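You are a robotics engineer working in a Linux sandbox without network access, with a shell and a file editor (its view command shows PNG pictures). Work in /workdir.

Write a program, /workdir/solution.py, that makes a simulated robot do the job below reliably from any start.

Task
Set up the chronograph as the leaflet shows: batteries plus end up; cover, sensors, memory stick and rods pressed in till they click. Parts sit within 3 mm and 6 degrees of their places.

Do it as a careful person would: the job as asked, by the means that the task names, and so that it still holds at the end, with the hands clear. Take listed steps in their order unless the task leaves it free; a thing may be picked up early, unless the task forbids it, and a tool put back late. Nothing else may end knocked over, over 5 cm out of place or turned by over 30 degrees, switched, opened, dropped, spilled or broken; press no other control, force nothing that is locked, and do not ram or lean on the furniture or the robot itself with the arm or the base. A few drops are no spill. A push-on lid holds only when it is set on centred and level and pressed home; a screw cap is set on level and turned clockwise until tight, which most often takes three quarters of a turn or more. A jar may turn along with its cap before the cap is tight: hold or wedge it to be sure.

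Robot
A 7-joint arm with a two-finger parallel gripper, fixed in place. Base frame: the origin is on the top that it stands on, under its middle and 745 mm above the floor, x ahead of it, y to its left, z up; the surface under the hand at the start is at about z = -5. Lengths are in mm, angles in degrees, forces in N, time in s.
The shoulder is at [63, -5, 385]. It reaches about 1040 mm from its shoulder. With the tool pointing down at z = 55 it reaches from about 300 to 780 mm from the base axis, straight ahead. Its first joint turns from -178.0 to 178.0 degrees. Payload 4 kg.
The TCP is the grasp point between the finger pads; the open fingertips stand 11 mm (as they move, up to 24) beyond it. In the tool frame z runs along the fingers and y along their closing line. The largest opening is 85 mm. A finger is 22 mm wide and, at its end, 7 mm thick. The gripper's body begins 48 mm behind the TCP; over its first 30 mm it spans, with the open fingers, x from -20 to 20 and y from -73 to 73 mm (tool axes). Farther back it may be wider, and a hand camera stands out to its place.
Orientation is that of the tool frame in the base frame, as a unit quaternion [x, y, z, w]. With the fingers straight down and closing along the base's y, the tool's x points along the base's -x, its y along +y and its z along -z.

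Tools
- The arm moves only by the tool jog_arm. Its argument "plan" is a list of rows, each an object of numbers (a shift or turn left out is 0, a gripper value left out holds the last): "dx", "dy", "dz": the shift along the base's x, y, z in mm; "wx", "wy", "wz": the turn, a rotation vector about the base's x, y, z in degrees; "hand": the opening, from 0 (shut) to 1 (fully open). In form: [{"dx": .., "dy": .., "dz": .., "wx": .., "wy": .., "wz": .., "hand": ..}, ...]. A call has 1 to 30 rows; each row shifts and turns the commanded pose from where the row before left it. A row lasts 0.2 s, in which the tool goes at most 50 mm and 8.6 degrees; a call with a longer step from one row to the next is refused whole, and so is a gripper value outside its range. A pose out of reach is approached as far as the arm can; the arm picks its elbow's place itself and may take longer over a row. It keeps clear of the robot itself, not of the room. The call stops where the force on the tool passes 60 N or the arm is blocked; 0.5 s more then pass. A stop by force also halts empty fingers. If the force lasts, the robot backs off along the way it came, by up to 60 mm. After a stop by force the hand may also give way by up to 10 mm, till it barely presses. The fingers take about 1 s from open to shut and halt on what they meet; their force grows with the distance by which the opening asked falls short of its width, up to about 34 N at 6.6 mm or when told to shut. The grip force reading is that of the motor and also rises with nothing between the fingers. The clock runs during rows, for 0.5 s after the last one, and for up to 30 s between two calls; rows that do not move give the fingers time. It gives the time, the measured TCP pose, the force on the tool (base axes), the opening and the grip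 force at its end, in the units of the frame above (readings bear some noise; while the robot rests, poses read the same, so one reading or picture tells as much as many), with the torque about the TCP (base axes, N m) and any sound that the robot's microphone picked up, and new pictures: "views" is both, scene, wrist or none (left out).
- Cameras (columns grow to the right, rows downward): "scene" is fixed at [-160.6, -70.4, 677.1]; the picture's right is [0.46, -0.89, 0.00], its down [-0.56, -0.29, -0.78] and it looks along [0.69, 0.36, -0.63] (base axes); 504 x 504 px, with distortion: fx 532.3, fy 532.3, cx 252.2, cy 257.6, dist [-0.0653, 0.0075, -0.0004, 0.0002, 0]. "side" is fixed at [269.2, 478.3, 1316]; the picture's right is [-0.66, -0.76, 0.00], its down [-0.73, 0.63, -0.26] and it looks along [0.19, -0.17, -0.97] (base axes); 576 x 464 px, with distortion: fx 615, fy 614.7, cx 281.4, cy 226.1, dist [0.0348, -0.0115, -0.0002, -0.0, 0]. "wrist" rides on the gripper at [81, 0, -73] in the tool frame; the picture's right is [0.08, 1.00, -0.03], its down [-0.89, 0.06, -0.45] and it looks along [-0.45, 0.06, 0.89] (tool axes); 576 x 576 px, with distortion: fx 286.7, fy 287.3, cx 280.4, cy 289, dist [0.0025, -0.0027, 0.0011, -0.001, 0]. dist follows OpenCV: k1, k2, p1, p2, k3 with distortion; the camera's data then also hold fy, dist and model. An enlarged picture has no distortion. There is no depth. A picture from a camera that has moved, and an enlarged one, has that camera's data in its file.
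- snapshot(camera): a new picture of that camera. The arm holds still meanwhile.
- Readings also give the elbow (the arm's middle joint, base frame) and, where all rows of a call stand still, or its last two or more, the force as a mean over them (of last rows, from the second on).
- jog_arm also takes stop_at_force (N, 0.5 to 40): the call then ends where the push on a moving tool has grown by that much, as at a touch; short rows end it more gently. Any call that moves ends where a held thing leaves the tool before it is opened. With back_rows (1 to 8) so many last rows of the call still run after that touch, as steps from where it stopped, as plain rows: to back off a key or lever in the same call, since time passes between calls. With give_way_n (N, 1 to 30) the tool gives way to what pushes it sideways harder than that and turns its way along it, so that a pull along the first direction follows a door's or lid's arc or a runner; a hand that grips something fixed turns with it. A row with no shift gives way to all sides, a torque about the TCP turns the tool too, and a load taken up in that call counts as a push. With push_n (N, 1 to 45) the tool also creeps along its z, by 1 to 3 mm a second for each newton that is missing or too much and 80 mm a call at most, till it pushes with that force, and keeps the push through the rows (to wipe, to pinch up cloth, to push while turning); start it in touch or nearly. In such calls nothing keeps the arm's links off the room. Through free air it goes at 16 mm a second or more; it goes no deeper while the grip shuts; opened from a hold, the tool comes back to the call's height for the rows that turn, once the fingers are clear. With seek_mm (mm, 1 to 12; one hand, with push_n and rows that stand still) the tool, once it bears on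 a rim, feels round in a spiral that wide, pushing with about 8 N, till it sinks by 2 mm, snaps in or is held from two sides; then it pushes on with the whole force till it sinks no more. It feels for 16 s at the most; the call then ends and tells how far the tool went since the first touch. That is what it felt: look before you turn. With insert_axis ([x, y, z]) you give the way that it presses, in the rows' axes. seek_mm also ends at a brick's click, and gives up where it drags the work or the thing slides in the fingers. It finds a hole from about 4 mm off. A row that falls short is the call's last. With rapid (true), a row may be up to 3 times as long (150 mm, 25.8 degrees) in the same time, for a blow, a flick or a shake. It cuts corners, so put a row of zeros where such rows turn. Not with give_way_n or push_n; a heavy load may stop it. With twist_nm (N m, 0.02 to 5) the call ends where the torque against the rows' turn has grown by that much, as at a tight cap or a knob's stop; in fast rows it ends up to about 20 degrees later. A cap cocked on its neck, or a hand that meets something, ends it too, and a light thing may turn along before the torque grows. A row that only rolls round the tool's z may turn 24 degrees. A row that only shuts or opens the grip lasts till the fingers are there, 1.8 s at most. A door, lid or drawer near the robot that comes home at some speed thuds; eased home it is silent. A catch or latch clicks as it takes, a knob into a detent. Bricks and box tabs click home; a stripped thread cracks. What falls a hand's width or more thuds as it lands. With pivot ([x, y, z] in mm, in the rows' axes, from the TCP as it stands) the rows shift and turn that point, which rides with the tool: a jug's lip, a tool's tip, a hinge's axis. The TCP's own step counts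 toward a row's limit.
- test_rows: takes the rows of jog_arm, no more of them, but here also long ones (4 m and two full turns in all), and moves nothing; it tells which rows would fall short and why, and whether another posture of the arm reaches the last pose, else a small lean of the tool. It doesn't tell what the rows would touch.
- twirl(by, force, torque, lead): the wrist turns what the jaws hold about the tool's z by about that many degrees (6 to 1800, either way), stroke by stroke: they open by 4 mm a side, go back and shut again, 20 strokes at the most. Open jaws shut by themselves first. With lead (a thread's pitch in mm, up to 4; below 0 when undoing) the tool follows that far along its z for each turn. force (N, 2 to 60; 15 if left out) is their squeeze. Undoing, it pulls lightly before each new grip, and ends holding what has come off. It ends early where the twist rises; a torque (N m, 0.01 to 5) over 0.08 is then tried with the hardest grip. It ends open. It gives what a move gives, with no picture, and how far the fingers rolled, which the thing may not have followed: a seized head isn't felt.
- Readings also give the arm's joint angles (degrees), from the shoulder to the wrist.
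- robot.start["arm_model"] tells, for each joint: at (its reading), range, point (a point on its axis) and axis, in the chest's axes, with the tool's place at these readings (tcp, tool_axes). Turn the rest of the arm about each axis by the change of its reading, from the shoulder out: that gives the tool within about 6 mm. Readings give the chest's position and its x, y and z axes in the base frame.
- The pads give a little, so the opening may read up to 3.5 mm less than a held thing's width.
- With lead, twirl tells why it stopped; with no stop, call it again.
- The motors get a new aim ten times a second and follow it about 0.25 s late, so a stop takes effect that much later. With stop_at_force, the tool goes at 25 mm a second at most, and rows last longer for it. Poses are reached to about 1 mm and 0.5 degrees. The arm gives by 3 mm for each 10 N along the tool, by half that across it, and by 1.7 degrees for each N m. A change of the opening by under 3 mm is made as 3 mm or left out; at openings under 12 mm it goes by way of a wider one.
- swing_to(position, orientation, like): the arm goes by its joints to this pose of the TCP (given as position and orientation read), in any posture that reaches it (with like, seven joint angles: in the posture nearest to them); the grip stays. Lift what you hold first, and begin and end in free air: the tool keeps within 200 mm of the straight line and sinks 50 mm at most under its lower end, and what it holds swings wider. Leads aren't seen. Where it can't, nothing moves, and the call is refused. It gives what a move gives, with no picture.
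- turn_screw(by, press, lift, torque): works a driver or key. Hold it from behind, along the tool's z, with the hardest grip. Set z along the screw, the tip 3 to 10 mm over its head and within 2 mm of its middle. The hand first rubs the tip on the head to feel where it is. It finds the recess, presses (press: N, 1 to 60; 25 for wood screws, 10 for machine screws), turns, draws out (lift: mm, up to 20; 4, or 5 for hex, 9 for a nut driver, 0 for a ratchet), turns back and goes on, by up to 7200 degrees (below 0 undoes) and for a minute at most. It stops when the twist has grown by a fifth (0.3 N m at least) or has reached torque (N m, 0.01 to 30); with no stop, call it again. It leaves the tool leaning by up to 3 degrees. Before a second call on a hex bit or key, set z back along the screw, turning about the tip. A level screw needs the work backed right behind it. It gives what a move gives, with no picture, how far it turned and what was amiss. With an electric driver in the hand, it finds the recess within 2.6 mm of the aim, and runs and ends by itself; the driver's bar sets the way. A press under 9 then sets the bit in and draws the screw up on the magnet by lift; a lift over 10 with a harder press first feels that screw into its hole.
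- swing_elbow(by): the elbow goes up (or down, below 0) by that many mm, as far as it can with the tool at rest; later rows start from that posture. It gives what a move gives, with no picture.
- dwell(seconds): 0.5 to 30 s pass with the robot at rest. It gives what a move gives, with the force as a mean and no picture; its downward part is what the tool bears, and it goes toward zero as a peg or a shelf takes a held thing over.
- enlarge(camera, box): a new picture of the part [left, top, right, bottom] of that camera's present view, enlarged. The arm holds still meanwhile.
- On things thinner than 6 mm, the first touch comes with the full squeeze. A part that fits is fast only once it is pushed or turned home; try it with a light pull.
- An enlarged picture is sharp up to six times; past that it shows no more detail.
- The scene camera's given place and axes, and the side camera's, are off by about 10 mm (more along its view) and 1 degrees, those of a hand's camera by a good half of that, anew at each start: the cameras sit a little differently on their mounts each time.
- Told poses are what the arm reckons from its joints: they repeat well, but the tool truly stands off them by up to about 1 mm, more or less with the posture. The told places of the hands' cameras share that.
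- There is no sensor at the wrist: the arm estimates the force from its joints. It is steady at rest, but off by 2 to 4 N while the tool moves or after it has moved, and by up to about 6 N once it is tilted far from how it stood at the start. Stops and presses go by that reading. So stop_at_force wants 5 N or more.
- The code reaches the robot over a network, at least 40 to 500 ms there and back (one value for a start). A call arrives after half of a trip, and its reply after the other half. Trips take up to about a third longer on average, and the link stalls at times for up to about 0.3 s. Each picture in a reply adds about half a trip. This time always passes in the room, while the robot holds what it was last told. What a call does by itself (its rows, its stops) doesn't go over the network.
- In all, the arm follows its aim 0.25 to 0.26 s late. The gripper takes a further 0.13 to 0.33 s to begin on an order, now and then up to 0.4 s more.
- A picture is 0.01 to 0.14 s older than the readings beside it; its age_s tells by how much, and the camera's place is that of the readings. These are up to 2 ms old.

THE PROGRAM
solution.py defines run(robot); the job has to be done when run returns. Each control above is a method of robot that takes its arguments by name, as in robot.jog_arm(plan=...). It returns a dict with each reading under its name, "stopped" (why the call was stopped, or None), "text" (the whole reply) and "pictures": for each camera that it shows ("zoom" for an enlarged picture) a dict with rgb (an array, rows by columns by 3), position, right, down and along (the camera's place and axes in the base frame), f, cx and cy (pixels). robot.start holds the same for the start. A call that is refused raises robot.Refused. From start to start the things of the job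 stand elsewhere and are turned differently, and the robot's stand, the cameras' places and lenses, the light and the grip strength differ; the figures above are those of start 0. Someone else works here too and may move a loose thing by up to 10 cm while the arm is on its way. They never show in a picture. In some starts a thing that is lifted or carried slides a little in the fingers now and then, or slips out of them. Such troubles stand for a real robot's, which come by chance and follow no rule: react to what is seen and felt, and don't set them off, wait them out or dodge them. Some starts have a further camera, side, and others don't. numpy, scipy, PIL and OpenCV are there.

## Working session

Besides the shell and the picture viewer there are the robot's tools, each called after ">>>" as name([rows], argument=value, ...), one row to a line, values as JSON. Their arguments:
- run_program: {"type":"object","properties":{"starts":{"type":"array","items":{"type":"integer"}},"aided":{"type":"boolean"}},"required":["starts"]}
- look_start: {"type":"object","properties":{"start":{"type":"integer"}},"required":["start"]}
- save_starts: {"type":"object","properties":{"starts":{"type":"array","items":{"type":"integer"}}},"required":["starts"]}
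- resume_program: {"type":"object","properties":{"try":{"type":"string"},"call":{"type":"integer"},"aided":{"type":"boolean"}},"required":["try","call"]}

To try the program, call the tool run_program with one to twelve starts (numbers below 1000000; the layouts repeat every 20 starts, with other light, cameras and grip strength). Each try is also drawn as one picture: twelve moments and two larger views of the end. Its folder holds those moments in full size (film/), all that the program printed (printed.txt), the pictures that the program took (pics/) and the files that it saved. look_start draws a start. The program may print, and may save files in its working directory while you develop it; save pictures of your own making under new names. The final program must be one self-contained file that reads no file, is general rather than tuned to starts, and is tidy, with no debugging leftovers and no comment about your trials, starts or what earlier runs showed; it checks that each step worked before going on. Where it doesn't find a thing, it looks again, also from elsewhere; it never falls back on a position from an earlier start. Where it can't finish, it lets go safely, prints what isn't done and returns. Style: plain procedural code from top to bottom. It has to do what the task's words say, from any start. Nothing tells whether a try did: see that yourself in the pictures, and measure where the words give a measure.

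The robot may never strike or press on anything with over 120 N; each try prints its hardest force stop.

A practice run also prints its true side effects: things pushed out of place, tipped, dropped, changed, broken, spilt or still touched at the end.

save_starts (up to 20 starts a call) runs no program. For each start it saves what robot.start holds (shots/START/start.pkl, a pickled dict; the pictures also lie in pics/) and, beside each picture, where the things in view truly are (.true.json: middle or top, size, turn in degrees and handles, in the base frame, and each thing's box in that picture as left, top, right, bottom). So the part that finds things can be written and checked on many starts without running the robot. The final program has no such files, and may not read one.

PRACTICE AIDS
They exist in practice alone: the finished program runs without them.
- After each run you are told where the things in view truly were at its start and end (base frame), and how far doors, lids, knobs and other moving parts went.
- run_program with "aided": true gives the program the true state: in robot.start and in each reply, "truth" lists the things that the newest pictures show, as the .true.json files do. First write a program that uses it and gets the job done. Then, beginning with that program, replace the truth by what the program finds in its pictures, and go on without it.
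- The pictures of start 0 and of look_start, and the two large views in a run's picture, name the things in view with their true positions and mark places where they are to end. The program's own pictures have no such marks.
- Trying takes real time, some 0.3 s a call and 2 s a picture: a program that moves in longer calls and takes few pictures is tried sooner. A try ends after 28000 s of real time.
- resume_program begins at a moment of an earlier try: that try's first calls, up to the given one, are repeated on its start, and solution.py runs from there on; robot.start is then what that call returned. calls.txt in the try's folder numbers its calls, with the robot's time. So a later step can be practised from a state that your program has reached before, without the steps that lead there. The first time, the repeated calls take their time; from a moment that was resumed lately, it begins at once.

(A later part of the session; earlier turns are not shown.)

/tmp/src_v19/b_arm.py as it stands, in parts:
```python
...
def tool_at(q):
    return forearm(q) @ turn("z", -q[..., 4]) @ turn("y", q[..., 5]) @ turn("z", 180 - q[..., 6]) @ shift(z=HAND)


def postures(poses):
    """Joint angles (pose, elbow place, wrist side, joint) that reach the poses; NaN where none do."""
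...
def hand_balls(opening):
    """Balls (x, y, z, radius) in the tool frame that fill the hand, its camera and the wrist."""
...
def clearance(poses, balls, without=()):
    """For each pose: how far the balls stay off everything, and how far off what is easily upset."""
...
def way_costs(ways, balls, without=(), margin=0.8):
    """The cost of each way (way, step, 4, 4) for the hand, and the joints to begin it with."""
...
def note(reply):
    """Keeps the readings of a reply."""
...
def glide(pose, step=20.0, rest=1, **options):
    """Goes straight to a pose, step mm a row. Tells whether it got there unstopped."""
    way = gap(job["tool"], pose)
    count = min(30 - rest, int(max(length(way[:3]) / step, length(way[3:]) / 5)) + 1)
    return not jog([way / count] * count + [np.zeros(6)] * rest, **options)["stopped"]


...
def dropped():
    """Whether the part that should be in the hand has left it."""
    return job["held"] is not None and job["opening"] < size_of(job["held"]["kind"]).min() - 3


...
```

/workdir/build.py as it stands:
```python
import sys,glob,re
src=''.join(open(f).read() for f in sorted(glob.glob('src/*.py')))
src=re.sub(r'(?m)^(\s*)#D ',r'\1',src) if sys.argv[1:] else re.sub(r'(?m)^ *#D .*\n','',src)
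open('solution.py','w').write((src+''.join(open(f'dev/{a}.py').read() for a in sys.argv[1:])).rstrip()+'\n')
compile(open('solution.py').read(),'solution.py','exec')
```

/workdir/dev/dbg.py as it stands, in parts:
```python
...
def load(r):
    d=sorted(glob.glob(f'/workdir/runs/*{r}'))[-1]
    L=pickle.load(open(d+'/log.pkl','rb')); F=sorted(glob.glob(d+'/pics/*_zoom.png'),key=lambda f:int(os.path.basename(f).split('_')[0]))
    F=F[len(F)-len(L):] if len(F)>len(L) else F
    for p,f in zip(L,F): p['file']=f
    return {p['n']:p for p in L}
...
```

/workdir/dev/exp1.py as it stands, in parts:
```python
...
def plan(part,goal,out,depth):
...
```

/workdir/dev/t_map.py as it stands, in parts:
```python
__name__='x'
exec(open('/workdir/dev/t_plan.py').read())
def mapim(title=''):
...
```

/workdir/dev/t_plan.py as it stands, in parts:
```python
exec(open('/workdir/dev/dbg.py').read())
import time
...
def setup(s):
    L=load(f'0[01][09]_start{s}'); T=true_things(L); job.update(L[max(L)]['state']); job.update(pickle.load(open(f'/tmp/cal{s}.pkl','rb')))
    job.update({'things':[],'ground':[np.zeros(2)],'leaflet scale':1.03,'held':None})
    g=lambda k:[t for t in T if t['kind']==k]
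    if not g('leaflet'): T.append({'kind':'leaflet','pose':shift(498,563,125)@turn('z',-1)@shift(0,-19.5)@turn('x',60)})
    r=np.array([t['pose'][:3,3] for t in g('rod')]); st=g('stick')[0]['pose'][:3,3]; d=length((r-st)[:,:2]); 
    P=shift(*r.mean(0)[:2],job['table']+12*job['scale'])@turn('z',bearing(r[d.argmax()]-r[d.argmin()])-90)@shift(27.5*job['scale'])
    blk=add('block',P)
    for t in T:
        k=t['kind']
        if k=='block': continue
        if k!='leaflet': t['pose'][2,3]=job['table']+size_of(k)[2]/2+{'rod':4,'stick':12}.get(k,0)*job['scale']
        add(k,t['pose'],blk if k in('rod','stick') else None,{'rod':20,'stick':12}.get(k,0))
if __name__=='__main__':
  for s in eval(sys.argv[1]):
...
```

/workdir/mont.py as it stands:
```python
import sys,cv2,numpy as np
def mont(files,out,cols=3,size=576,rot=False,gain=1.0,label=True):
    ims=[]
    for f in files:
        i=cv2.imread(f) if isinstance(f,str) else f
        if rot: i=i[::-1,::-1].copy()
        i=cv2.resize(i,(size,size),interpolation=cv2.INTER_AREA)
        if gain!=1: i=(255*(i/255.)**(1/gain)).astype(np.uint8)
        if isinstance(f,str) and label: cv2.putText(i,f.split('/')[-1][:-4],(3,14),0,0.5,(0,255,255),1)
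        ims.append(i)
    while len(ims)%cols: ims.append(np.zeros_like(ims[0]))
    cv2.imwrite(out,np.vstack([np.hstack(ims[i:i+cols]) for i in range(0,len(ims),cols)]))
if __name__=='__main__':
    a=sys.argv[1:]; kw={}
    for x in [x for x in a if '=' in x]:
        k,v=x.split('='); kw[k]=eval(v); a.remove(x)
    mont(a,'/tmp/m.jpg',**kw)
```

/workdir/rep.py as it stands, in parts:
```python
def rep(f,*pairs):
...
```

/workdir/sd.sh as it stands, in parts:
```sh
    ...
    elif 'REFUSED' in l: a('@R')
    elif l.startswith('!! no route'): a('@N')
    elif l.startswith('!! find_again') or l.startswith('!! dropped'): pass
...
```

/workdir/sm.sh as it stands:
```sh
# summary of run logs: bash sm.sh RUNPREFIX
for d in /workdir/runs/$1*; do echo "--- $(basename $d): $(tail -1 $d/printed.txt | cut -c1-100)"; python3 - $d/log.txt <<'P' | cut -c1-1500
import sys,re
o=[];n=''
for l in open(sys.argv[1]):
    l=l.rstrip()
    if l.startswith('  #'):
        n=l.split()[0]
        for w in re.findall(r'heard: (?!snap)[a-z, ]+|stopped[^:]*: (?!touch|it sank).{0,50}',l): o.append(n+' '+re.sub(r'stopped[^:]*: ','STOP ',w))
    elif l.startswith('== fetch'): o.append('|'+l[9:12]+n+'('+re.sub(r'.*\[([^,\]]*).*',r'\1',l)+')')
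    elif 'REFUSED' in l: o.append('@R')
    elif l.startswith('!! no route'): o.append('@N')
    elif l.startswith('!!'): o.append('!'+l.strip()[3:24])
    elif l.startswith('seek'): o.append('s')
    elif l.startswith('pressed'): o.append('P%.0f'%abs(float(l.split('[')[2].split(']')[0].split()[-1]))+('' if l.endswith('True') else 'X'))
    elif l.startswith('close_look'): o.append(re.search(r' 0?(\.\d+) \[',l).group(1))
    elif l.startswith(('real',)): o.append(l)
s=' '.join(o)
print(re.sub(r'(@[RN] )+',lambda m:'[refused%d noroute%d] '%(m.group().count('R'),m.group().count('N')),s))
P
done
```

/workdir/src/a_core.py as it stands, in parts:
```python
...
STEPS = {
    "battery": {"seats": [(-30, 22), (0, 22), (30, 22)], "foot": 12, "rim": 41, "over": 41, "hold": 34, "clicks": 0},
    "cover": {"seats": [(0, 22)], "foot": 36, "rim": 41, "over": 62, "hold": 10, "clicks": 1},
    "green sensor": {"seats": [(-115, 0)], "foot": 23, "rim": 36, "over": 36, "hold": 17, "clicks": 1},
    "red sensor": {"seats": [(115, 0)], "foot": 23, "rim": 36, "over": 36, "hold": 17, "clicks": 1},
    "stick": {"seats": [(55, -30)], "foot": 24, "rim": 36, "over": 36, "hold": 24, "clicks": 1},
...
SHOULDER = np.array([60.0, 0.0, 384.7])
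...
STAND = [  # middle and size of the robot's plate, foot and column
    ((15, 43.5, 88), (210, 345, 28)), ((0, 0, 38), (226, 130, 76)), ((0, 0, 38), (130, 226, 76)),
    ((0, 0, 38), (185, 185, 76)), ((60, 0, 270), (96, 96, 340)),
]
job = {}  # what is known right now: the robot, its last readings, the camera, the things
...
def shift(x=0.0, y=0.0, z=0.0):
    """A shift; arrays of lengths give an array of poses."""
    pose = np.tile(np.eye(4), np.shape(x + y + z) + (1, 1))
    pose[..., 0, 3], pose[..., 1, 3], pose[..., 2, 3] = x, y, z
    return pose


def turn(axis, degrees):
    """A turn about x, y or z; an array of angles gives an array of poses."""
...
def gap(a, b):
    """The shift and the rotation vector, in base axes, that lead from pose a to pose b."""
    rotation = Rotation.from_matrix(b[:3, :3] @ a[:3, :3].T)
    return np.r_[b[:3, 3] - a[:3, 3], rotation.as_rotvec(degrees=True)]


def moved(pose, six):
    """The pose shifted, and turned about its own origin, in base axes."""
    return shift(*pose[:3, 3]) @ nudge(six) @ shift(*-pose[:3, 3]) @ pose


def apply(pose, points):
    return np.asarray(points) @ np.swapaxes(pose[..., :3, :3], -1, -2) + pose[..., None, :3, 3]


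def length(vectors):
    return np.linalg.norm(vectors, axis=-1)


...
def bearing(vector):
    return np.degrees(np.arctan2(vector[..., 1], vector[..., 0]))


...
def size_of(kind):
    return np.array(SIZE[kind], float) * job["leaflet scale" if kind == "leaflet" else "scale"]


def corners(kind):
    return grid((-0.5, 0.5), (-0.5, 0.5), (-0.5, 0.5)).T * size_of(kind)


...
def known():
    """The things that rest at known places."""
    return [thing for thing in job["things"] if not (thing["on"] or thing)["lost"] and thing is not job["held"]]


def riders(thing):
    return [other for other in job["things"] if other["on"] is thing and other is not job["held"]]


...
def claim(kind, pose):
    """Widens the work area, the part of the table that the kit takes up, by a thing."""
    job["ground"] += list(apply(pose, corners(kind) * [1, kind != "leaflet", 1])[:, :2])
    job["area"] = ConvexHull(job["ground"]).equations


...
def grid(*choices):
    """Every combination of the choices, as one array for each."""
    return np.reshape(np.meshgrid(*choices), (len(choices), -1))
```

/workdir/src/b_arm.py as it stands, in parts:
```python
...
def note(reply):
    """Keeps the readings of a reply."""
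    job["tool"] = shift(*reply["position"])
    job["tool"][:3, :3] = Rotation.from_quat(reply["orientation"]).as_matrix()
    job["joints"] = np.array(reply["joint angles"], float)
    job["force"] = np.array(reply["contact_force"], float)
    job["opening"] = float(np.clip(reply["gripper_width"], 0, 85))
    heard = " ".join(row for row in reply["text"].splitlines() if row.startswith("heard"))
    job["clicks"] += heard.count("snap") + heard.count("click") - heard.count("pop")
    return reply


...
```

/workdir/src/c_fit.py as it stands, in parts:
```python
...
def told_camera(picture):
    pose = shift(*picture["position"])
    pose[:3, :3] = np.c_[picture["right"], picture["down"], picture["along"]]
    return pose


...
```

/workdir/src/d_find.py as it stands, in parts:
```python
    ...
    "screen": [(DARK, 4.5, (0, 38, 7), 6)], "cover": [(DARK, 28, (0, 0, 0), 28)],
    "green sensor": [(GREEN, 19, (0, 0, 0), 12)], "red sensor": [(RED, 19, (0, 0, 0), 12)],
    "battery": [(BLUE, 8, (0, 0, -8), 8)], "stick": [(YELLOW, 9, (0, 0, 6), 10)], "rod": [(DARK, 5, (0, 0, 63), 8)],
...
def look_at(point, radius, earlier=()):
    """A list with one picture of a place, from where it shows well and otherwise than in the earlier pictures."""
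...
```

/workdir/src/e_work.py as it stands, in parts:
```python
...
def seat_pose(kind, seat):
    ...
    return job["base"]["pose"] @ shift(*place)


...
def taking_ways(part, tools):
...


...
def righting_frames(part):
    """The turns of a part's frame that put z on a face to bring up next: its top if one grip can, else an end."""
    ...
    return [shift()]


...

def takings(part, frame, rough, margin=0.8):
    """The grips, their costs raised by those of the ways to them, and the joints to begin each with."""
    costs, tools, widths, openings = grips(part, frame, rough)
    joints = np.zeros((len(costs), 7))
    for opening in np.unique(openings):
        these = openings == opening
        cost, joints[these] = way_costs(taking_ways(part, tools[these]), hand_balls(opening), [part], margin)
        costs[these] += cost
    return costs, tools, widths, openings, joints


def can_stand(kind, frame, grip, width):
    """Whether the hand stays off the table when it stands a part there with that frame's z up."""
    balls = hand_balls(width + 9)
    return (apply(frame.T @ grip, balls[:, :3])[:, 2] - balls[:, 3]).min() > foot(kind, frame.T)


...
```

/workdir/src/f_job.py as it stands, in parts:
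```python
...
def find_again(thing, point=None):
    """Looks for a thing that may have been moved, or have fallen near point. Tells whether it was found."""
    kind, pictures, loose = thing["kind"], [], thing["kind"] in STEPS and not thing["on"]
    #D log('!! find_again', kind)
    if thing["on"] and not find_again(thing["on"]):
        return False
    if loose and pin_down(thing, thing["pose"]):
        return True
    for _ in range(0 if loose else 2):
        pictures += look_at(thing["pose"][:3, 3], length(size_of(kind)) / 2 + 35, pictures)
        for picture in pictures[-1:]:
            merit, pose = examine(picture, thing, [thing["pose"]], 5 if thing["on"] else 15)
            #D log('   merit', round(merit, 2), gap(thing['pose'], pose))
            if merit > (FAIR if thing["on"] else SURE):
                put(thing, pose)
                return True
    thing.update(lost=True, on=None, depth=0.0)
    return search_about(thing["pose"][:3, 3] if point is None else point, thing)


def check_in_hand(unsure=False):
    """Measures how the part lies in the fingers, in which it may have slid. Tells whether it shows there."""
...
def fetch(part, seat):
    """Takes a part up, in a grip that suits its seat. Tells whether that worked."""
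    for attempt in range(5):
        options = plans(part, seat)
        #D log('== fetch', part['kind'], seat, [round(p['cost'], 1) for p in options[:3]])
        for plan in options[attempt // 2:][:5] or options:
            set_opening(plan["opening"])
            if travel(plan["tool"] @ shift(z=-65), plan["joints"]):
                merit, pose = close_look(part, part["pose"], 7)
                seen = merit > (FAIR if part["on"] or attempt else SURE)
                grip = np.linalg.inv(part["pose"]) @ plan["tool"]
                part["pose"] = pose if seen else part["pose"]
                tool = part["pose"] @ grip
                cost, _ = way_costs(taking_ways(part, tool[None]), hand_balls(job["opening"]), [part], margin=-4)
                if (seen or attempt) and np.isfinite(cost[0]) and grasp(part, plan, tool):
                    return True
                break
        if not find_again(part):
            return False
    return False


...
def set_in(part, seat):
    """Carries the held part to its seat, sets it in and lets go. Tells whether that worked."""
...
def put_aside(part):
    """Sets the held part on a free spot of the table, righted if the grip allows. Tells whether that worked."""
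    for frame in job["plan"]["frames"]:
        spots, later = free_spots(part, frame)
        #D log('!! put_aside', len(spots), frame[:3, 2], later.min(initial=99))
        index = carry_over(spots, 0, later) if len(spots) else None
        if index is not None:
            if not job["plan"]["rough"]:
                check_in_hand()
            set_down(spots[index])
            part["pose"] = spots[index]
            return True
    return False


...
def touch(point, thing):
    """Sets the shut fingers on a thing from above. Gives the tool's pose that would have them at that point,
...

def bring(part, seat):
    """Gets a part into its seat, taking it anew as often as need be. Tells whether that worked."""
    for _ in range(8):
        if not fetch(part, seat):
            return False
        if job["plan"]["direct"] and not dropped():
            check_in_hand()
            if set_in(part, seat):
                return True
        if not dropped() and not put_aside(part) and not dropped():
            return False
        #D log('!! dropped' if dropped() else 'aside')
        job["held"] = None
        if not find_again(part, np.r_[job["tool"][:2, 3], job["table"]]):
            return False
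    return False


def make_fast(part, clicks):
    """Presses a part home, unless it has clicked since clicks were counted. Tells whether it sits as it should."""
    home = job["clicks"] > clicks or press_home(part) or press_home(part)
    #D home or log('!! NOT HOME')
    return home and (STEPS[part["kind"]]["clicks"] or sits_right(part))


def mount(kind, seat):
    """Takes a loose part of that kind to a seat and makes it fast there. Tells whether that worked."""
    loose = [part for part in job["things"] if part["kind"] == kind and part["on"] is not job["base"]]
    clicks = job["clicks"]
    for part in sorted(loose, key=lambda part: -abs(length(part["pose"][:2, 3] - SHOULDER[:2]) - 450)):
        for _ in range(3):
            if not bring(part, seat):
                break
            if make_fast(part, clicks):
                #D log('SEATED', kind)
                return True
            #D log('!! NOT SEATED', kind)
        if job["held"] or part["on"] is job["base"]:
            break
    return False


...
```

```bash
cd /workdir && ls /tmp/cal*.pkl | wc -l && cat > dev/lay.py <<'E'
exec(open('/workdir/dev/t_plan.py').read().split("if __name__")[0])
out={}
for s in range(20,40):
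    setup(s); out[s]=pickle.loads(pickle.dumps({k:v for k,v in job.items() if k not in('slopes',)}))
pickle.dump(out,open('/workdir/dev/layouts.pkl','wb'))
COL={'base':(90,90,90),'block':(60,120,200),'leaflet':(0,0,0),'battery':(255,0,0),'cover':(0,0,0),'green sensor':(0,160,0),'red sensor':(0,0,255),'screen':(200,0,200),'rod':(0,0,0),'stick':(0,200,200)}
ims=[]
for s,J in out.items():
    job.update(J); im=np.full((300,300,3),255,np.uint8)
    f=lambda p:(np.c_[150-p[:,1]/4.6,250-p[:,0]/4.6]*16).astype(np.int32)
    for t in job['things']:
        c=f(apply(t['pose'],corners(t['kind']))); cv2.polylines(im,[cv2.convexHull(c)],True,COL[t['kind']],1,cv2.LINE_AA,4)
    for m,sz in STAND[:2]:
        c=f(np.array(m)+grid((-.5,.5),(-.5,.5),(0,)).T*sz); cv2.polylines(im,[cv2.convexHull(c)],True,(150,150,150),1,cv2.LINE_AA,4)
    cv2.putText(im,str(s-20),(4,14),0,.5,(0,0,0)); im[-1]=0; im[:,-1]=0; ims.append(im)
cv2.imwrite('/tmp/lay.png',np.vstack([np.hstack(ims[i:i+5]) for i in range(0,20,5)]))
E
python3 dev/lay.py
```

```text
20
```

View /tmp/lay.png

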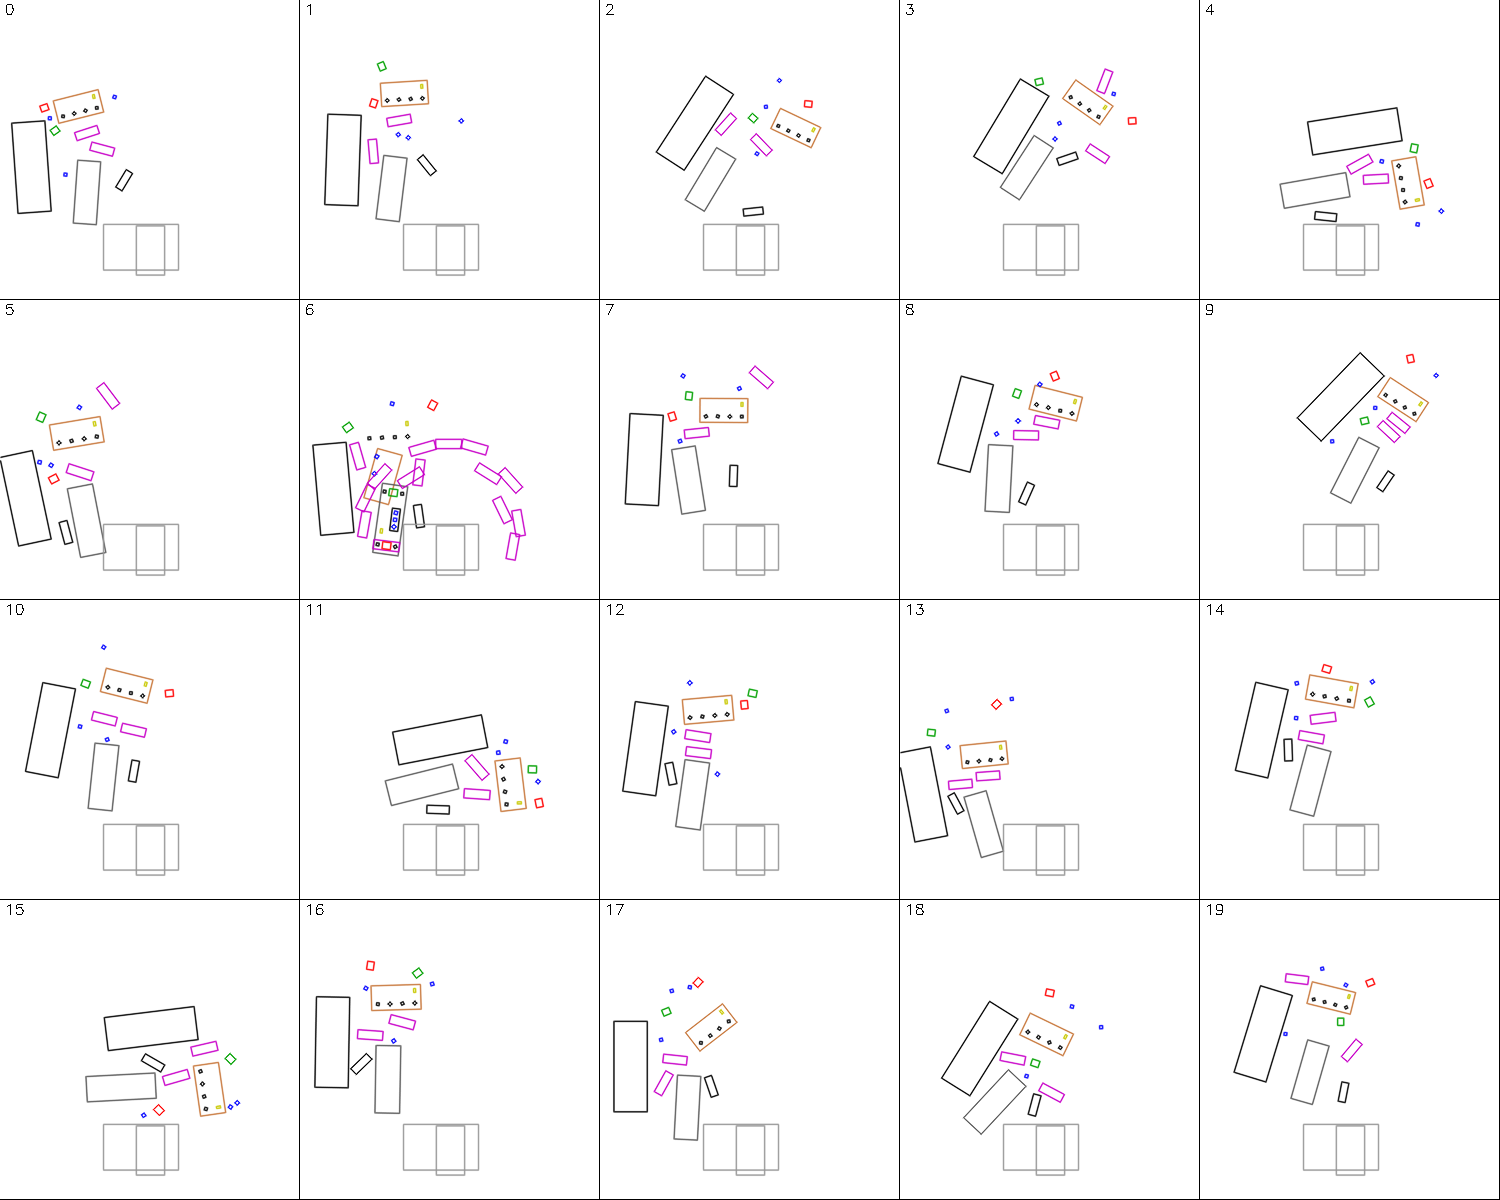

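```bash
cd /workdir && sed -i "s/L=load(f'0\[01\]\[09\]_start{s}')/L=load(f'{9+(s>29):03d}_start{s}')/" dev/t_plan.py && python3 dev/lay.py && cat > dev/t_mc.py <<'E'
# planner on synthetic layouts with a kinematic mock robot: python3 dev/t_mc.py 'range(0,20)' [v]
exec(open('/workdir/dev/dbg.py').read())
import time
LAY=pickle.load(open('/workdir/dev/layouts.pkl','rb'))
def kit_frame(J):
    b=[t for t in J['things'] if t['kind']=='base'][0]['pose']; k=[t for t in J['things'] if t['kind']=='block'][0]['pose']
    return shift(*b[:2,3])@turn('z',bearing(b[:,0])+180*((k[:3,3]-b[:3,3])@b[:3,0]<0))
def hull(t): return cv2.convexHull(apply(t['pose'],corners(t['kind']))[:,:2].astype(np.float32))[:,0]
def apart(a,b):
    if cv2.intersectConvexConvex(a,b)[0]>0: return -1
    return min([-cv2.pointPolygonTest(a,tuple(map(float,p)),True) for p in b]+[-cv2.pointPolygonTest(b,tuple(map(float,p)),True) for p in a])
def synth(seed):
    r=np.random.default_rng(seed)
    while True:
        i,j=r.integers(20,40,2); J=pickle.loads(pickle.dumps(LAY[j])); job.update(J)
        K=kit_frame(LAY[i])@shift(*r.normal(0,10,2))@turn('z',r.normal(0,3)); M=K@np.linalg.inv(kit_frame(J))
        for t in job['things']: t['pose']=M@t['pose']
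        if max(length(t['pose'][:2,3]) for t in job['things'] if t['on'])<800: break
    placed=[hull(t) for t in job['things'] if t['kind'] in('base','block','leaflet')]+[np.float32([[-90,-128],[125,-128],[125,215],[-90,215]])]
    for t in job['things']:
        if t['kind'] in STEPS and not t['on']:
            same=('battery','green sensor','red sensor') if t['kind'] in('battery','green sensor','red sensor') else (t['kind'],)
            while True:
                O=LAY[r.integers(20,40)]; o=r.choice([x for x in O['things'] if x['kind'] in same])
                P=K@np.linalg.inv(kit_frame(O))@o['pose']@shift(*r.normal(0,20,2))@turn('z',r.normal(0,15) if len(same)==1 else r.uniform(0,360)); P[2,3]=t['pose'][2,3]; t['pose']=P
                if length(P[:2,3])<900 and all(apart(hull(t),h)>float(os.environ.get('GAP',12)) for h in placed): break
            placed.append(hull(t))
    job['ground']=[np.zeros(2)]
    for t in job['things']: claim(t['kind'],t['pose'])
class Mock:
    class Refused(Exception): pass
    def reply(s): return {'position':s.T[:3,3],'orientation':Rotation.from_matrix(s.T[:3,:3]).as_quat(),'joint angles':s.q,'contact_force':[0,0,0],'gripper_width':s.w,'text':'','stopped':None}
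    def swing_to(s,position,like,orientation):
        s.q=np.array(like); s.T=shift(*position); s.T[:3,:3]=Rotation.from_quat(orientation).as_matrix(); return s.reply()
    def jog_arm(s,plan,**k):
        for r in plan:
            if 'hand' in r: s.w=max(r['hand']*85,s.block)
            else: s.T=moved(s.T,[r[k] for k in('dx','dy','dz','wx','wy','wz')])
        o=postures(s.T[None]).reshape(-1,7); c=np.nan_to_num(length(o-s.q),nan=1e9)
        if c.min()<1e8: s.q=o[c.argmin()]
        else: EV.append('OUT')
        return s.reply()
EV=[]
def log(*a):
    if len(sys.argv)>2: print(*a)
    if a[0]=='== fetch' and (not a[3] or a[3][0]>8): EV.append(a[1][:3]+str(a[3][0] if a[3] else ' NONE'))
    if a[0] in('!! no route','!! put_aside'): EV.append(a[0][3:6])
close_look=lambda part,pose,*a:(.5,pose); check_in_hand=lambda **k:True; check_base=lambda s:True
def find_again(t,p=None): look_at(t['pose'][:3,3],50); return True
zoom=lambda *a:{'told':job['tool']@job['mount']}
_grasp=grasp
def grasp(part,plan,tool):
    room=clearance(tool,hand_balls(plan['opening']),[part])[0]
    if room<.5: EV.append('tight%.1f'%room)
    R.block=plan['width']; ok=_grasp(part,plan,tool); R.block=0; return ok
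lower=lambda tool:glide(tool)
def press_home(part):
    tool,_=touch(apply(part["pose"], [0, 0, size_of(part["kind"])[2] / 2])[0], part)
    if tool is None: EV.append('notouch'); return False
    glide(shift(z=50)@tool); return True
if __name__=='__main__':
  for seed in eval(sys.argv[1]):
    synth(seed); R=Mock(); R.q=np.array([29.4,26.5,-11.0,90.9,6.1,53.1,137.1]); R.T=tool_at(R.q); R.w=85; R.block=0
    job.update(robot=R,clicks=0,held=None); note(R.reply()); EV.clear(); t0=time.time(); res='ok'
    for kind,step in STEPS.items():
        for seat in sorted(step["seats"], key=lambda seat: length(seat_pose(kind, seat)[:3, 3] - SHOULDER)):
            if res=='ok' and not mount(kind,seat): res='FAIL %s %s %s'%(kind,'held' if job['held'] else '',[t['pose'][:2,3].round().tolist() for t in job['things'] if t['kind']==kind and t['on'] is not job['base']])
    if res!='ok' or EV: print(seed,res,' '.join(EV)[:150],round(time.time()-t0),flush=True)
E
cat > /tmp/gaps.py <<'E'
exec(open('/workdir/dev/t_mc.py').read().split("if __name__")[0])
G=[];RR=[]
for s,J in LAY.items():
    job.update(J); T=[t for t in job['things'] if not t['on']]
    for a in T:
        if a['kind'] in STEPS:
            g,k=min((apart(hull(a),hull(b)),b['kind']) for b in T if b is not a); G.append((round(g),a['kind'][:3],k[:3],s-20)); RR.append(round(length(a['pose'][:2,3])))
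print(sorted(G)[:25]); print(sorted(RR)[:8],sorted(RR)[-12:])
E
python3 /tmp/gaps.py; export OMP_NUM_THREADS=1 OPENBLAS_NUM_THREADS=1; (timeout 500 python3 dev/t_mc.py 'range(0,15)' > /tmp/a.txt 2>&1 & timeout 500 python3 dev/t_mc.py 'range(15,30)' > /tmp/b.txt 2>&1; wait); cat /tmp/a.txt /tmp/b.txt
```

```text
[(1, 'bat', 'blo', 8), (10, 'cov', 'lea', 16), (12, 'bat', 'bas', 16), (12, 'bat', 'lea', 5), (12, 'gre', 'lea', 3), (13, 'bat', 'bas', 10), (14, 'bat', 'blo', 16), (14, 'bat', 'lea', 19), (15, 'bat', 'blo', 15), (15, 'bat', 'blo', 19), (15, 'bat', 'red', 17), (15, 'cov', 'scr', 18), (15, 'red', 'bat', 17), (15, 'scr', 'blo', 8), (15, 'scr', 'cov', 18), (15, 'scr', 'lea', 6), (16, 'bat', 'scr', 2), (16, 'red', 'blo', 1), (16, 'scr', 'bas', 5), (16, 'scr', 'bat', 2), (16, 'scr', 'blo', 3), (17, 'bat', 'lea', 0), (17, 'cov', 'bas', 15), (17, 'cov', 'bas', 17), (17, 'cov', 'scr', 13)]
[165, 179, 190, 193, 196, 214, 221, 266] [823, 826, 830, 841, 842, 846, 861, 896, 904, 924, 926, 959]
1 ok sti8.9 tight-2.7 10
9 ok sti13.8 9
10 ok cov15.7 11
15 ok cov8.2 11
16 FAIL screen  [[734.0, 371.0]] scr NONE scr NONE scr NONE scr NONE scr NONE scr NONE scr NONE scr NONE scr NONE scr NONE 14
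22 FAIL rod  [[-6.0, -109.0], [48.0, -117.0], [103.0, -125.0]] cov35.5 put rod NONE rod NONE rod NONE rod NONE rod NONE rod NONE rod NONE rod NONE rod NONE rod NONE rod NONE rod NONE rod NONE rod NONE rod NONE rod 24
24 ok bat25.0 put 13
25 ok red27.5 put 12
26 ok red22.2 put 12
27 ok scr18.1 tight-2.6 put 12
```

```bash
cd /workdir && python3 - <<'E'
s=open('dev/t_mc.py').read()
s=s.replace("if t['on'])<800: break","if t['on'])<850 and min(length(t['pose'][:2,3]) for t in job['things'] if t['on'])>300: break").replace("length(P[:2,3])<900","length(P[:2,3])<960")
s=s.replace("' '.join(EV)[:150]","' '.join(e for i,e in enumerate(EV) if e not in EV[:i])[:150]")
open('dev/t_mc.py','w').write(s)
E
cat > mc.sh <<'E'
export OMP_NUM_THREADS=1 OPENBLAS_NUM_THREADS=1; cd /workdir
(timeout 560 python3 dev/t_mc.py "list($1)[::2]" > /tmp/a.txt 2>&1 & timeout 560 python3 dev/t_mc.py "list($1)[1::2]" > /tmp/b.txt 2>&1; wait); cat /tmp/a.txt /tmp/b.txt | sort -n
E
bash mc.sh 'range(30,116)' | grep -E "FAIL|tight|no |OUT|notouch|Error"
```

```text
31 ok tight-0.2 10
36 FAIL green sensor  [[666.0, 581.0]] gre NONE 11
46 FAIL stick  [[788.0, 150.0]] sti NONE 6
51 FAIL stick  [[755.0, 350.0]] red9.7 sti NONE 5
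64 ok sti16.2 tight-1.5 12
70 ok no  put 15
102 ok bat38.6 tight-0.7 put 13
```

```bash
cd /workdir && cat > dev/show.py <<'E'
exec(open('/workdir/dev/t_mc.py').read().split("if __name__")[0])
COL={'base':(90,90,90),'block':(60,120,200),'leaflet':(0,0,0),'battery':(255,0,0),'cover':(0,0,0),'green sensor':(0,160,0),'red sensor':(0,0,255),'screen':(200,0,200),'rod':(0,0,0),'stick':(0,200,200)}
ims=[]
for s in map(int,sys.argv[1:]):
    synth(s); im=np.full((360,360,3),255,np.uint8)
    f=lambda p:(np.c_[230-p[:,1]/3.1,330-p[:,0]/3.1]*16).astype(np.int32)
    for t in job['things']:
        c=f(apply(t['pose'],corners(t['kind']))); cv2.polylines(im,[cv2.convexHull(c)],True,COL[t['kind']],1,cv2.LINE_AA,4)
    for m,sz in STAND[:2]:
        c=f(np.array(m)+grid((-.5,.5),(-.5,.5),(0,)).T*sz); cv2.polylines(im,[cv2.convexHull(c)],True,(150,150,150),1,cv2.LINE_AA,4)
    cv2.putText(im,str(s),(4,14),0,.5,(0,0,0)); im[-1]=0; im[:,-1]=0; ims.append(im)
cv2.imwrite('/tmp/lay.png',np.hstack(ims))
E
python3 dev/show.py 16 36 46 51
```

```text
(no output)
```

View /tmp/lay.png

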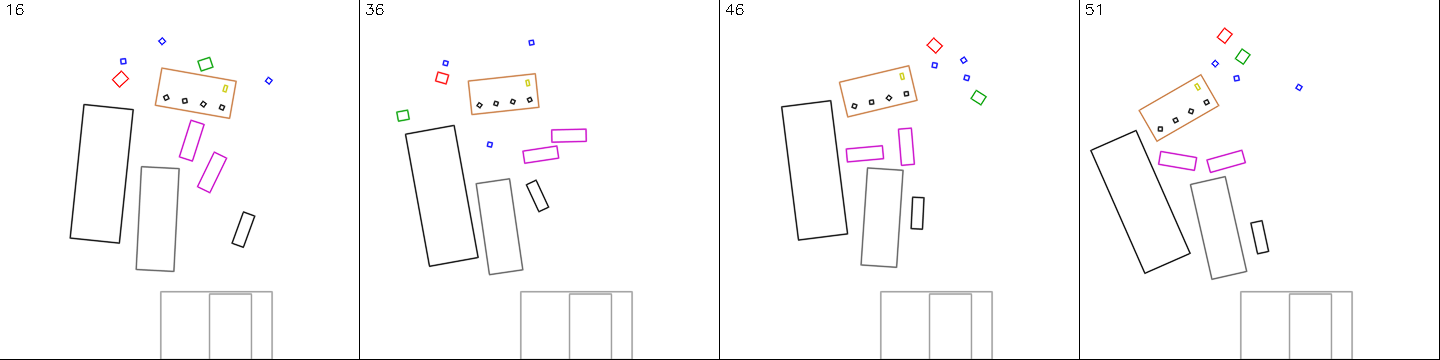

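```bash
cd /workdir && python3 - <<'E'
from rep import rep
rep('e_work.py',
'def takings(part, frame, rough, margin=0.8):','def takings(part, frame, rough, margin=0.8, without=()):',
'''        cost, joints[these] = way_costs(taking_ways(part, tools[these]), hand_balls(opening), [part], margin)
''','''        ways = taking_ways(part, tools[these])
        cost, joints[these] = way_costs(ways, hand_balls(opening), [part, *without], margin)
''',
'''def can_stand(kind''','''def can_take(part, without=()):
    """Whether the hand has room for a good grip on a part, were those things away."""
    return any(np.isfinite(takings(part, frame, False, 0.8, without)[0]).any() for frame in righting_frames(part))


def hindrance(part):
    """The loose part that has to go before the hand has room at a part, if there is one."""
    others = [other for other in known() if is_loose(other) and other is not part]
    others.sort(key=lambda other: length(gap(part["pose"], other["pose"])[:2]))
    for count, last in enumerate([None] + others[:5]):
        if can_take(part, others[:count]):
            return last if last and can_take(last) else None
    return None


def can_stand(kind''')
rep('a_core.py',
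'''def riders(thing):''','''def is_loose(thing):
    """Whether a thing is a part that isn't in its seat yet."""
    return thing["kind"] in STEPS and thing["on"] is not job["base"]


def riders(thing):''')
rep('f_job.py',
('def bring(part, seat):','def make_fast'),
'''def bring(part, seat):
    """Gets a part into its seat, making room or taking it anew as often as need be. Tells whether that worked."""
    for _ in range(8):
        taken = is_loose(part) and not part["lost"] and hindrance(part) or part
        if not fetch(taken, seat):
            return False
        if taken is part and job["plan"]["direct"] and not dropped():
            check_in_hand()
            if set_in(part, seat):
                return True
        if not dropped() and not put_aside(taken) and not dropped():
            return False
        #D log('!! dropped' if dropped() else 'aside')
        job["held"] = None
        if not find_again(taken, np.r_[job["tool"][:2, 3], job["table"]]):
            return False
    return False


''',
'part["kind"] == kind and part["on"] is not job["base"]]','part["kind"] == kind and is_loose(part)]',
'''    kind, pictures, loose = thing["kind"], [], thing["kind"] in STEPS and not thing["on"]''',
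'''    kind, pictures, free = thing["kind"], [], thing["kind"] in STEPS and not thing["on"]''',
'if loose and pin_down','if free and pin_down','range(0 if loose else 2)','range(0 if free else 2)')
s=open('dev/t_mc.py').read()
s=s.replace("def synth(seed):\n","def synth(seed):\n    if seed<0: return job.update(pickle.loads(pickle.dumps(LAY[-seed])))\n").replace("EV.append(a[0][3:6])","EV.append(a[0][3:6]+(job['held'] or {'kind':''})['kind'][:3])")
open('dev/t_mc.py','w').write(s)
E
bash mc.sh '[*range(-39,-19),1,24,25,26,27,31,46,51,64,70,102]'
```

```text
-31 ok cov23.0 putcov 23
-24 ok cov32.0 putcov 22
-23 ok gre24.8 putgre 21
-22 ok cov24.2 putcov 19
-21 ok sti8.5 16
1 ok sti8.7 15
24 ok putrod 15
25 ok red27.5 putred 18
26 ok red22.2 putred 21
27 ok scr18.1 tight-2.6 putscr 19
31 ok putrod 17
46 ok putrod 16
51 ok red9.7 putrod 14
64 ok putrod 17
70 ok no scr putscr 21
102 ok bat38.6 tight-0.7 putbat 20
```

```bash
cd /workdir; sed -i 's/timeout 560/timeout 5000/g' mc.sh; bash mc.sh 'range(116,416)' > /tmp/mc1.txt; grep -c . /tmp/mc1.txt; grep -E "FAIL|tight|no |OUT|notouch|Error" /tmp/mc1.txt
```

```text
Still running in the background as job /tmp/bash_jobs.1000/853450ccf585 (pid 7273).
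```

```bash
sleep 200; tail -n1 /tmp/a.txt /tmp/b.txt; cat /tmp/a.txt /tmp/b.txt | sort -n | grep -E "FAIL|tight|no |OUT|notouch|Error"; cat /tmp/a.txt /tmp/b.txt | grep -o "put[a-z]*" | sort | uniq -c
```

```text
==> /tmp/a.txt <==
414 ok bat11.3 15

==> /tmp/b.txt <==
415 ok putrod 12
211 FAIL battery  [[866.0, -30.0]] bat NONE 58
235 FAIL red sensor  [[549.0, 671.0]] red NONE 14
254 FAIL green sensor  [[492.0, 617.0]] gre NONE 21
258 FAIL red sensor  [[754.0, 386.0]] red NONE 16
290 FAIL battery  [[429.0, 647.0]] bat NONE 75
334 FAIL battery  [[642.0, 432.0]] bat NONE 86
336 FAIL red sensor  [[647.0, 621.0]] red NONE 11
392 ok cov21.9 tight-2.4 putcov 19
      3 putbat
      7 putcov
      7 putgre
      6 putred
     31 putrod
      8 putscr
```

```bash
cd /workdir && python3 dev/show.py 211 235 258 334; cp /tmp/lay.png /tmp/l1.png; python3 dev/show.py 254 290 336 -23; python3 -c "
import cv2,numpy as np
cv2.imwrite('/tmp/lay.png',np.vstack([cv2.imread('/tmp/l1.png'),cv2.imread('/tmp/lay.png')]))"
```

```text
(no output)
```

View /tmp/lay.png

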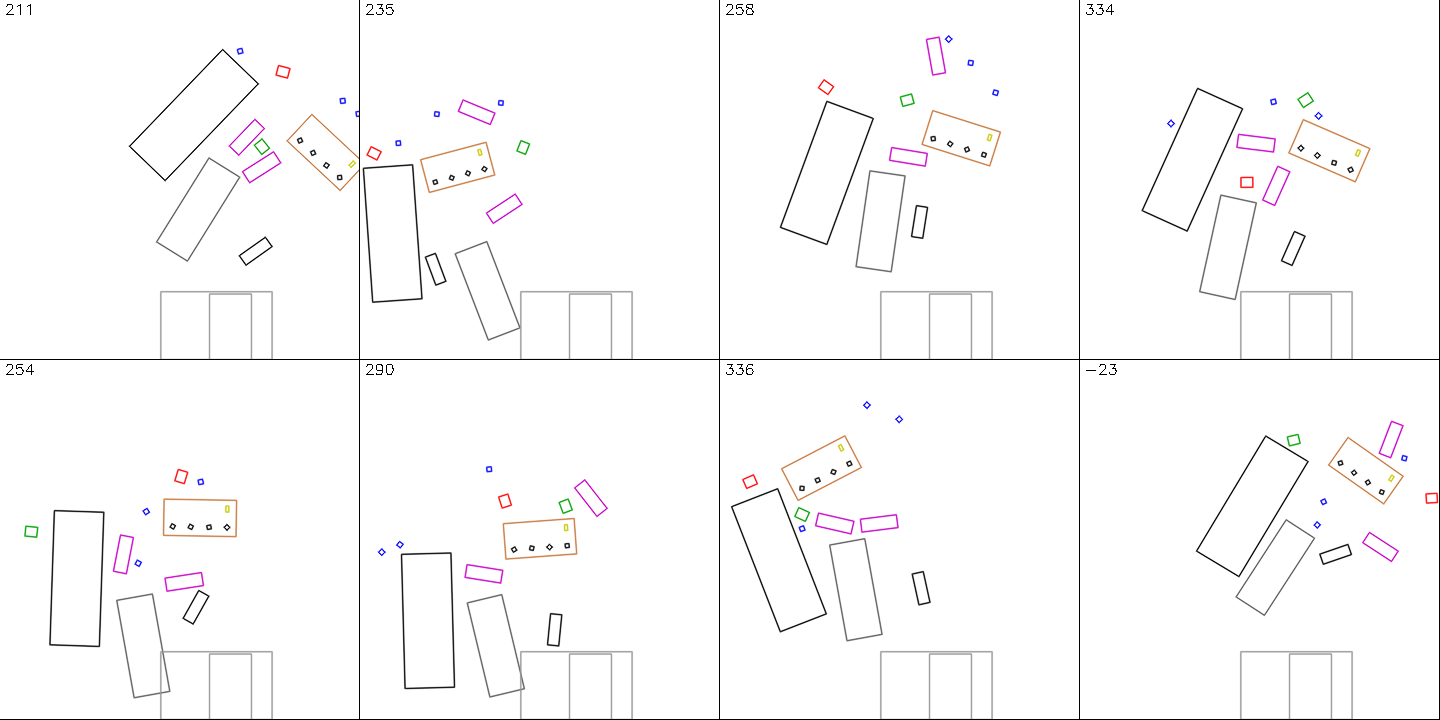

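```bash
cd /workdir && cat > dev/hinder.py <<'E'

# ======== development: the rod next to the stick counts as in its way
_can_take=can_take
def can_take(part,without=()):
    if part['kind']=='stick' and any(t['kind']=='rod' and not any(t is w for w in without) and length(gap(t['pose'],part['pose'])[:2])<65 for t in known()): return False
    return _can_take(part,without)
E
cp -r src old/src_v24; python3 build.py hooks hinder && grep -n "def hindrance" solution.py
```

```text
1213:def hindrance(part):
```

>>> run_program(starts=[41,54], aided=true)

```text
start 41: the program ran to its end; ended at 946 s after 482 calls; force stops 0; side effects: none; picture: runs/024_start41/film.png
truly, at the start (base frame, mm): chronograph base middle [285.0, 271.0, 10.0], turned -7.0 degrees; battery middle [596.0, -50.0, 15.0], turned 135.0 degrees; battery middle [533.0, 240.0, 15.0], turned -144.0 degrees; battery middle [519.0, 194.0, 15.0], turned -136.0 degrees; light screen middle [456.0, 355.0, -3.0], turned 95.0 degrees; light screen middle [598.0, 236.0, -3.0], turned -170.0 degrees; green sensor middle [847.0, 316.0, 5.0], turned -68.0 degrees; red sensor middle [677.0, 353.0, 5.0], turned -108.0 degrees; battery cover middle [392.0, 109.0, 5.0], turned 39.0 degrees; memory stick middle [755.0, 132.0, 25.0], turned -177.0 degrees; screen rod middle [700.0, 129.0, 66.0], turned 144.0 degrees; screen rod middle [697.0, 183.0, 66.0], turned 113.0 degrees; screen rod middle [694.0, 237.0, 66.0], turned -61.0 degrees; screen rod middle [690.0, 291.0, 66.0], turned 50.0 degrees; chronograph parts block middle [723.0, 211.0, 2.0], turned 3.0 degrees
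truly, at the end (base frame, mm): chronograph base middle [285.0, 272.0, 10.0], turned -7.0 degrees; battery middle [258.0, 297.0, 27.0], turned -172.0 degrees; battery middle [288.0, 293.0, 27.0], turned 163.0 degrees; light screen middle [397.0, 258.0, 136.0], turned 173.0 degrees; light screen middle [173.0, 285.0, 136.0], turned 173.0 degrees; green sensor middle [173.0, 285.0, 28.0], turned 173.0 degrees; red sensor middle [397.0, 258.0, 28.0], turned -7.0 degrees; battery cover middle [288.0, 293.0, 41.0], turned -7.0 degrees; memory stick middle [335.0, 236.0, 36.0], turned 173.0 degrees; screen rod middle [402.0, 295.0, 74.0], turned 135.0 degrees; screen rod middle [393.0, 221.0, 74.0], turned 133.0 degrees; screen rod middle [178.0, 322.0, 74.0], turned -56.0 degrees; screen rod middle [169.0, 248.0, 74.0], turned 70.0 degrees; reducer ring middle [91.0, 302.0, -1.0], turned -76.0 degrees; keeper bar middle [89.0, 416.0, -4.0], turned 1.0 degrees; yellow paddle middle [35.0, 319.0, -4.0], turned -3.0 degrees
truly, parts that move: blind slat turns from -2 (shut) to 82 (open) degrees: 0 at the start, 0 to 0 on the way, 0 at the end
The chronograph is set up.

start 54: the program ran to its end; ended at 1123 s after 503 calls; force stops 0; side effects: none; picture: runs/024_start54/film.png
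truly, at the start (base frame, mm): chronograph base middle [321.0, 184.0, 20.0], turned -15.0 degrees; battery middle [609.0, 250.0, 25.0], turned -94.0 degrees; battery middle [769.0, 247.0, 25.0], turned -169.0 degrees; battery middle [776.0, -101.0, 25.0], turned 31.0 degrees; light screen middle [521.0, 180.0, 7.0], turned -10.0 degrees; light screen middle [608.0, 126.0, 7.0], turned 7.0 degrees; green sensor middle [683.0, -87.0, 15.0], turned -62.0 degrees; red sensor middle [835.0, 109.0, 15.0], turned -17.0 degrees; battery cover middle [462.0, 286.0, 15.0], turned 2.0 degrees; memory stick middle [745.0, -3.0, 35.0], turned -9.0 degrees; screen rod middle [689.0, 7.0, 78.0], turned 175.0 degrees; screen rod middle [699.0, 63.0, 78.0], turned 117.0 degrees; screen rod middle [709.0, 118.0, 78.0], turned -82.0 degrees; screen rod middle [719.0, 174.0, 78.0], turned -43.0 degrees; chronograph parts block middle [732.0, 85.0, 12.0], turned -10.0 degrees
truly, at the end (base frame, mm): chronograph base middle [320.0, 185.0, 20.0], turned -15.0 degrees; battery middle [356.0, 199.0, 38.0], turned -139.0 degrees; battery middle [297.0, 215.0, 38.0], turned -142.0 degrees; battery middle [327.0, 207.0, 38.0], turned 31.0 degrees; light screen middle [435.0, 154.0, 152.0], turned -15.0 degrees; light screen middle [207.0, 216.0, 152.0], turned -15.0 degrees; green sensor middle [206.0, 215.0, 39.0], turned -14.0 degrees; red sensor middle [434.0, 155.0, 39.0], turned 165.0 degrees; battery cover middle [326.0, 207.0, 52.0], turned -15.0 degrees; memory stick middle [367.0, 141.0, 48.0], turned -14.0 degrees; screen rod middle [444.0, 193.0, 87.0], turned -175.0 degrees; screen rod middle [425.0, 117.0, 87.0], turned 132.0 degrees; screen rod middle [216.0, 253.0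, 87.0], turned -71.0 degrees; screen rod middle [196.0, 177.0, 87.0], turned -93.0 degrees; chronograph leaflet middle [558.0, 427.0, 131.0], turned -13.0 degrees; reducer ring middle [165.0, 328.0, 9.0], turned -119.0 degrees
truly, parts that move: blind slat turns from -2 (shut) to 82 (open) degrees: 0 at the start, 0 to 0 on the way, 0 at the end
The chronograph is set up.
```

```bash
cd /workdir && bash sm.sh 024; grep -h -E "lie_of|put_aside" runs/024_*/log.txt; python3 build.py; wc solution.py; awk 'length>120' solution.py | head
```

```text
--- 024_start41: The chronograph is set up.
|bat#59(1.6) .37 P2 .5 |bat#87(1.9) .41 P2 .47 |bat#115(1.7) .41 P1 .47 |cov#143(2.0) .63 P28 |gre#176(5.5) .61 P14 |red#210(2.6) .5 P13 |rod#242(1.7) .44 !put_aside 48 [0. 0. 1 !find_again rod |sti#264(1.8) .54 s |rod#288(2.2) .45 P21 |rod#323(1.7) .45 P21 |rod#355(1.7) .4 P24 |rod#388(1.6) .42 P20 |scr#421(1.9) .63 P1 .54 |scr#450(1.7) .66 P2 .46 real 827 cpu 79
--- 024_start54: The chronograph is set up.
|bat#63(2.3) .49 P0 .55 |bat#92(1.9) .49 P1 .52 |bat#124(1.8) .48 P1 .5 |cov#152(1.9) .53 s P18 |gre#184(2.6) .64 P31 |red#220(3.4) .57 P36 |rod#259(1.7) .4 !put_aside 48 [0. 0. 1 !find_again rod |sti#281(1.8) .52 s P10 |rod#315(2.8) .42 P14 |rod#347(1.7) .4 P13 |rod#377(1.7) .39 P18 |rod#409(1.6) .37 P14 |scr#440(2.1) .63 P1 .53 |scr#470(5.3) .62 P2 .49 real 924 cpu 82
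!! put_aside 48 [0. 0. 1.] 0.0
  #254 pic check_in_hand/put_aside
lie_of rod 0.4 [522.24 150.32  61.82] up [0. 0. 1.] foot -0.0
!! put_aside 48 [0. 0. 1.] 0.0
  #271 pic check_in_hand/put_aside
lie_of rod 0.41 [590.42   0.36  74.25] up [0. 0. 1.] foot -0.0
 1617 10333 77471 solution.py
```

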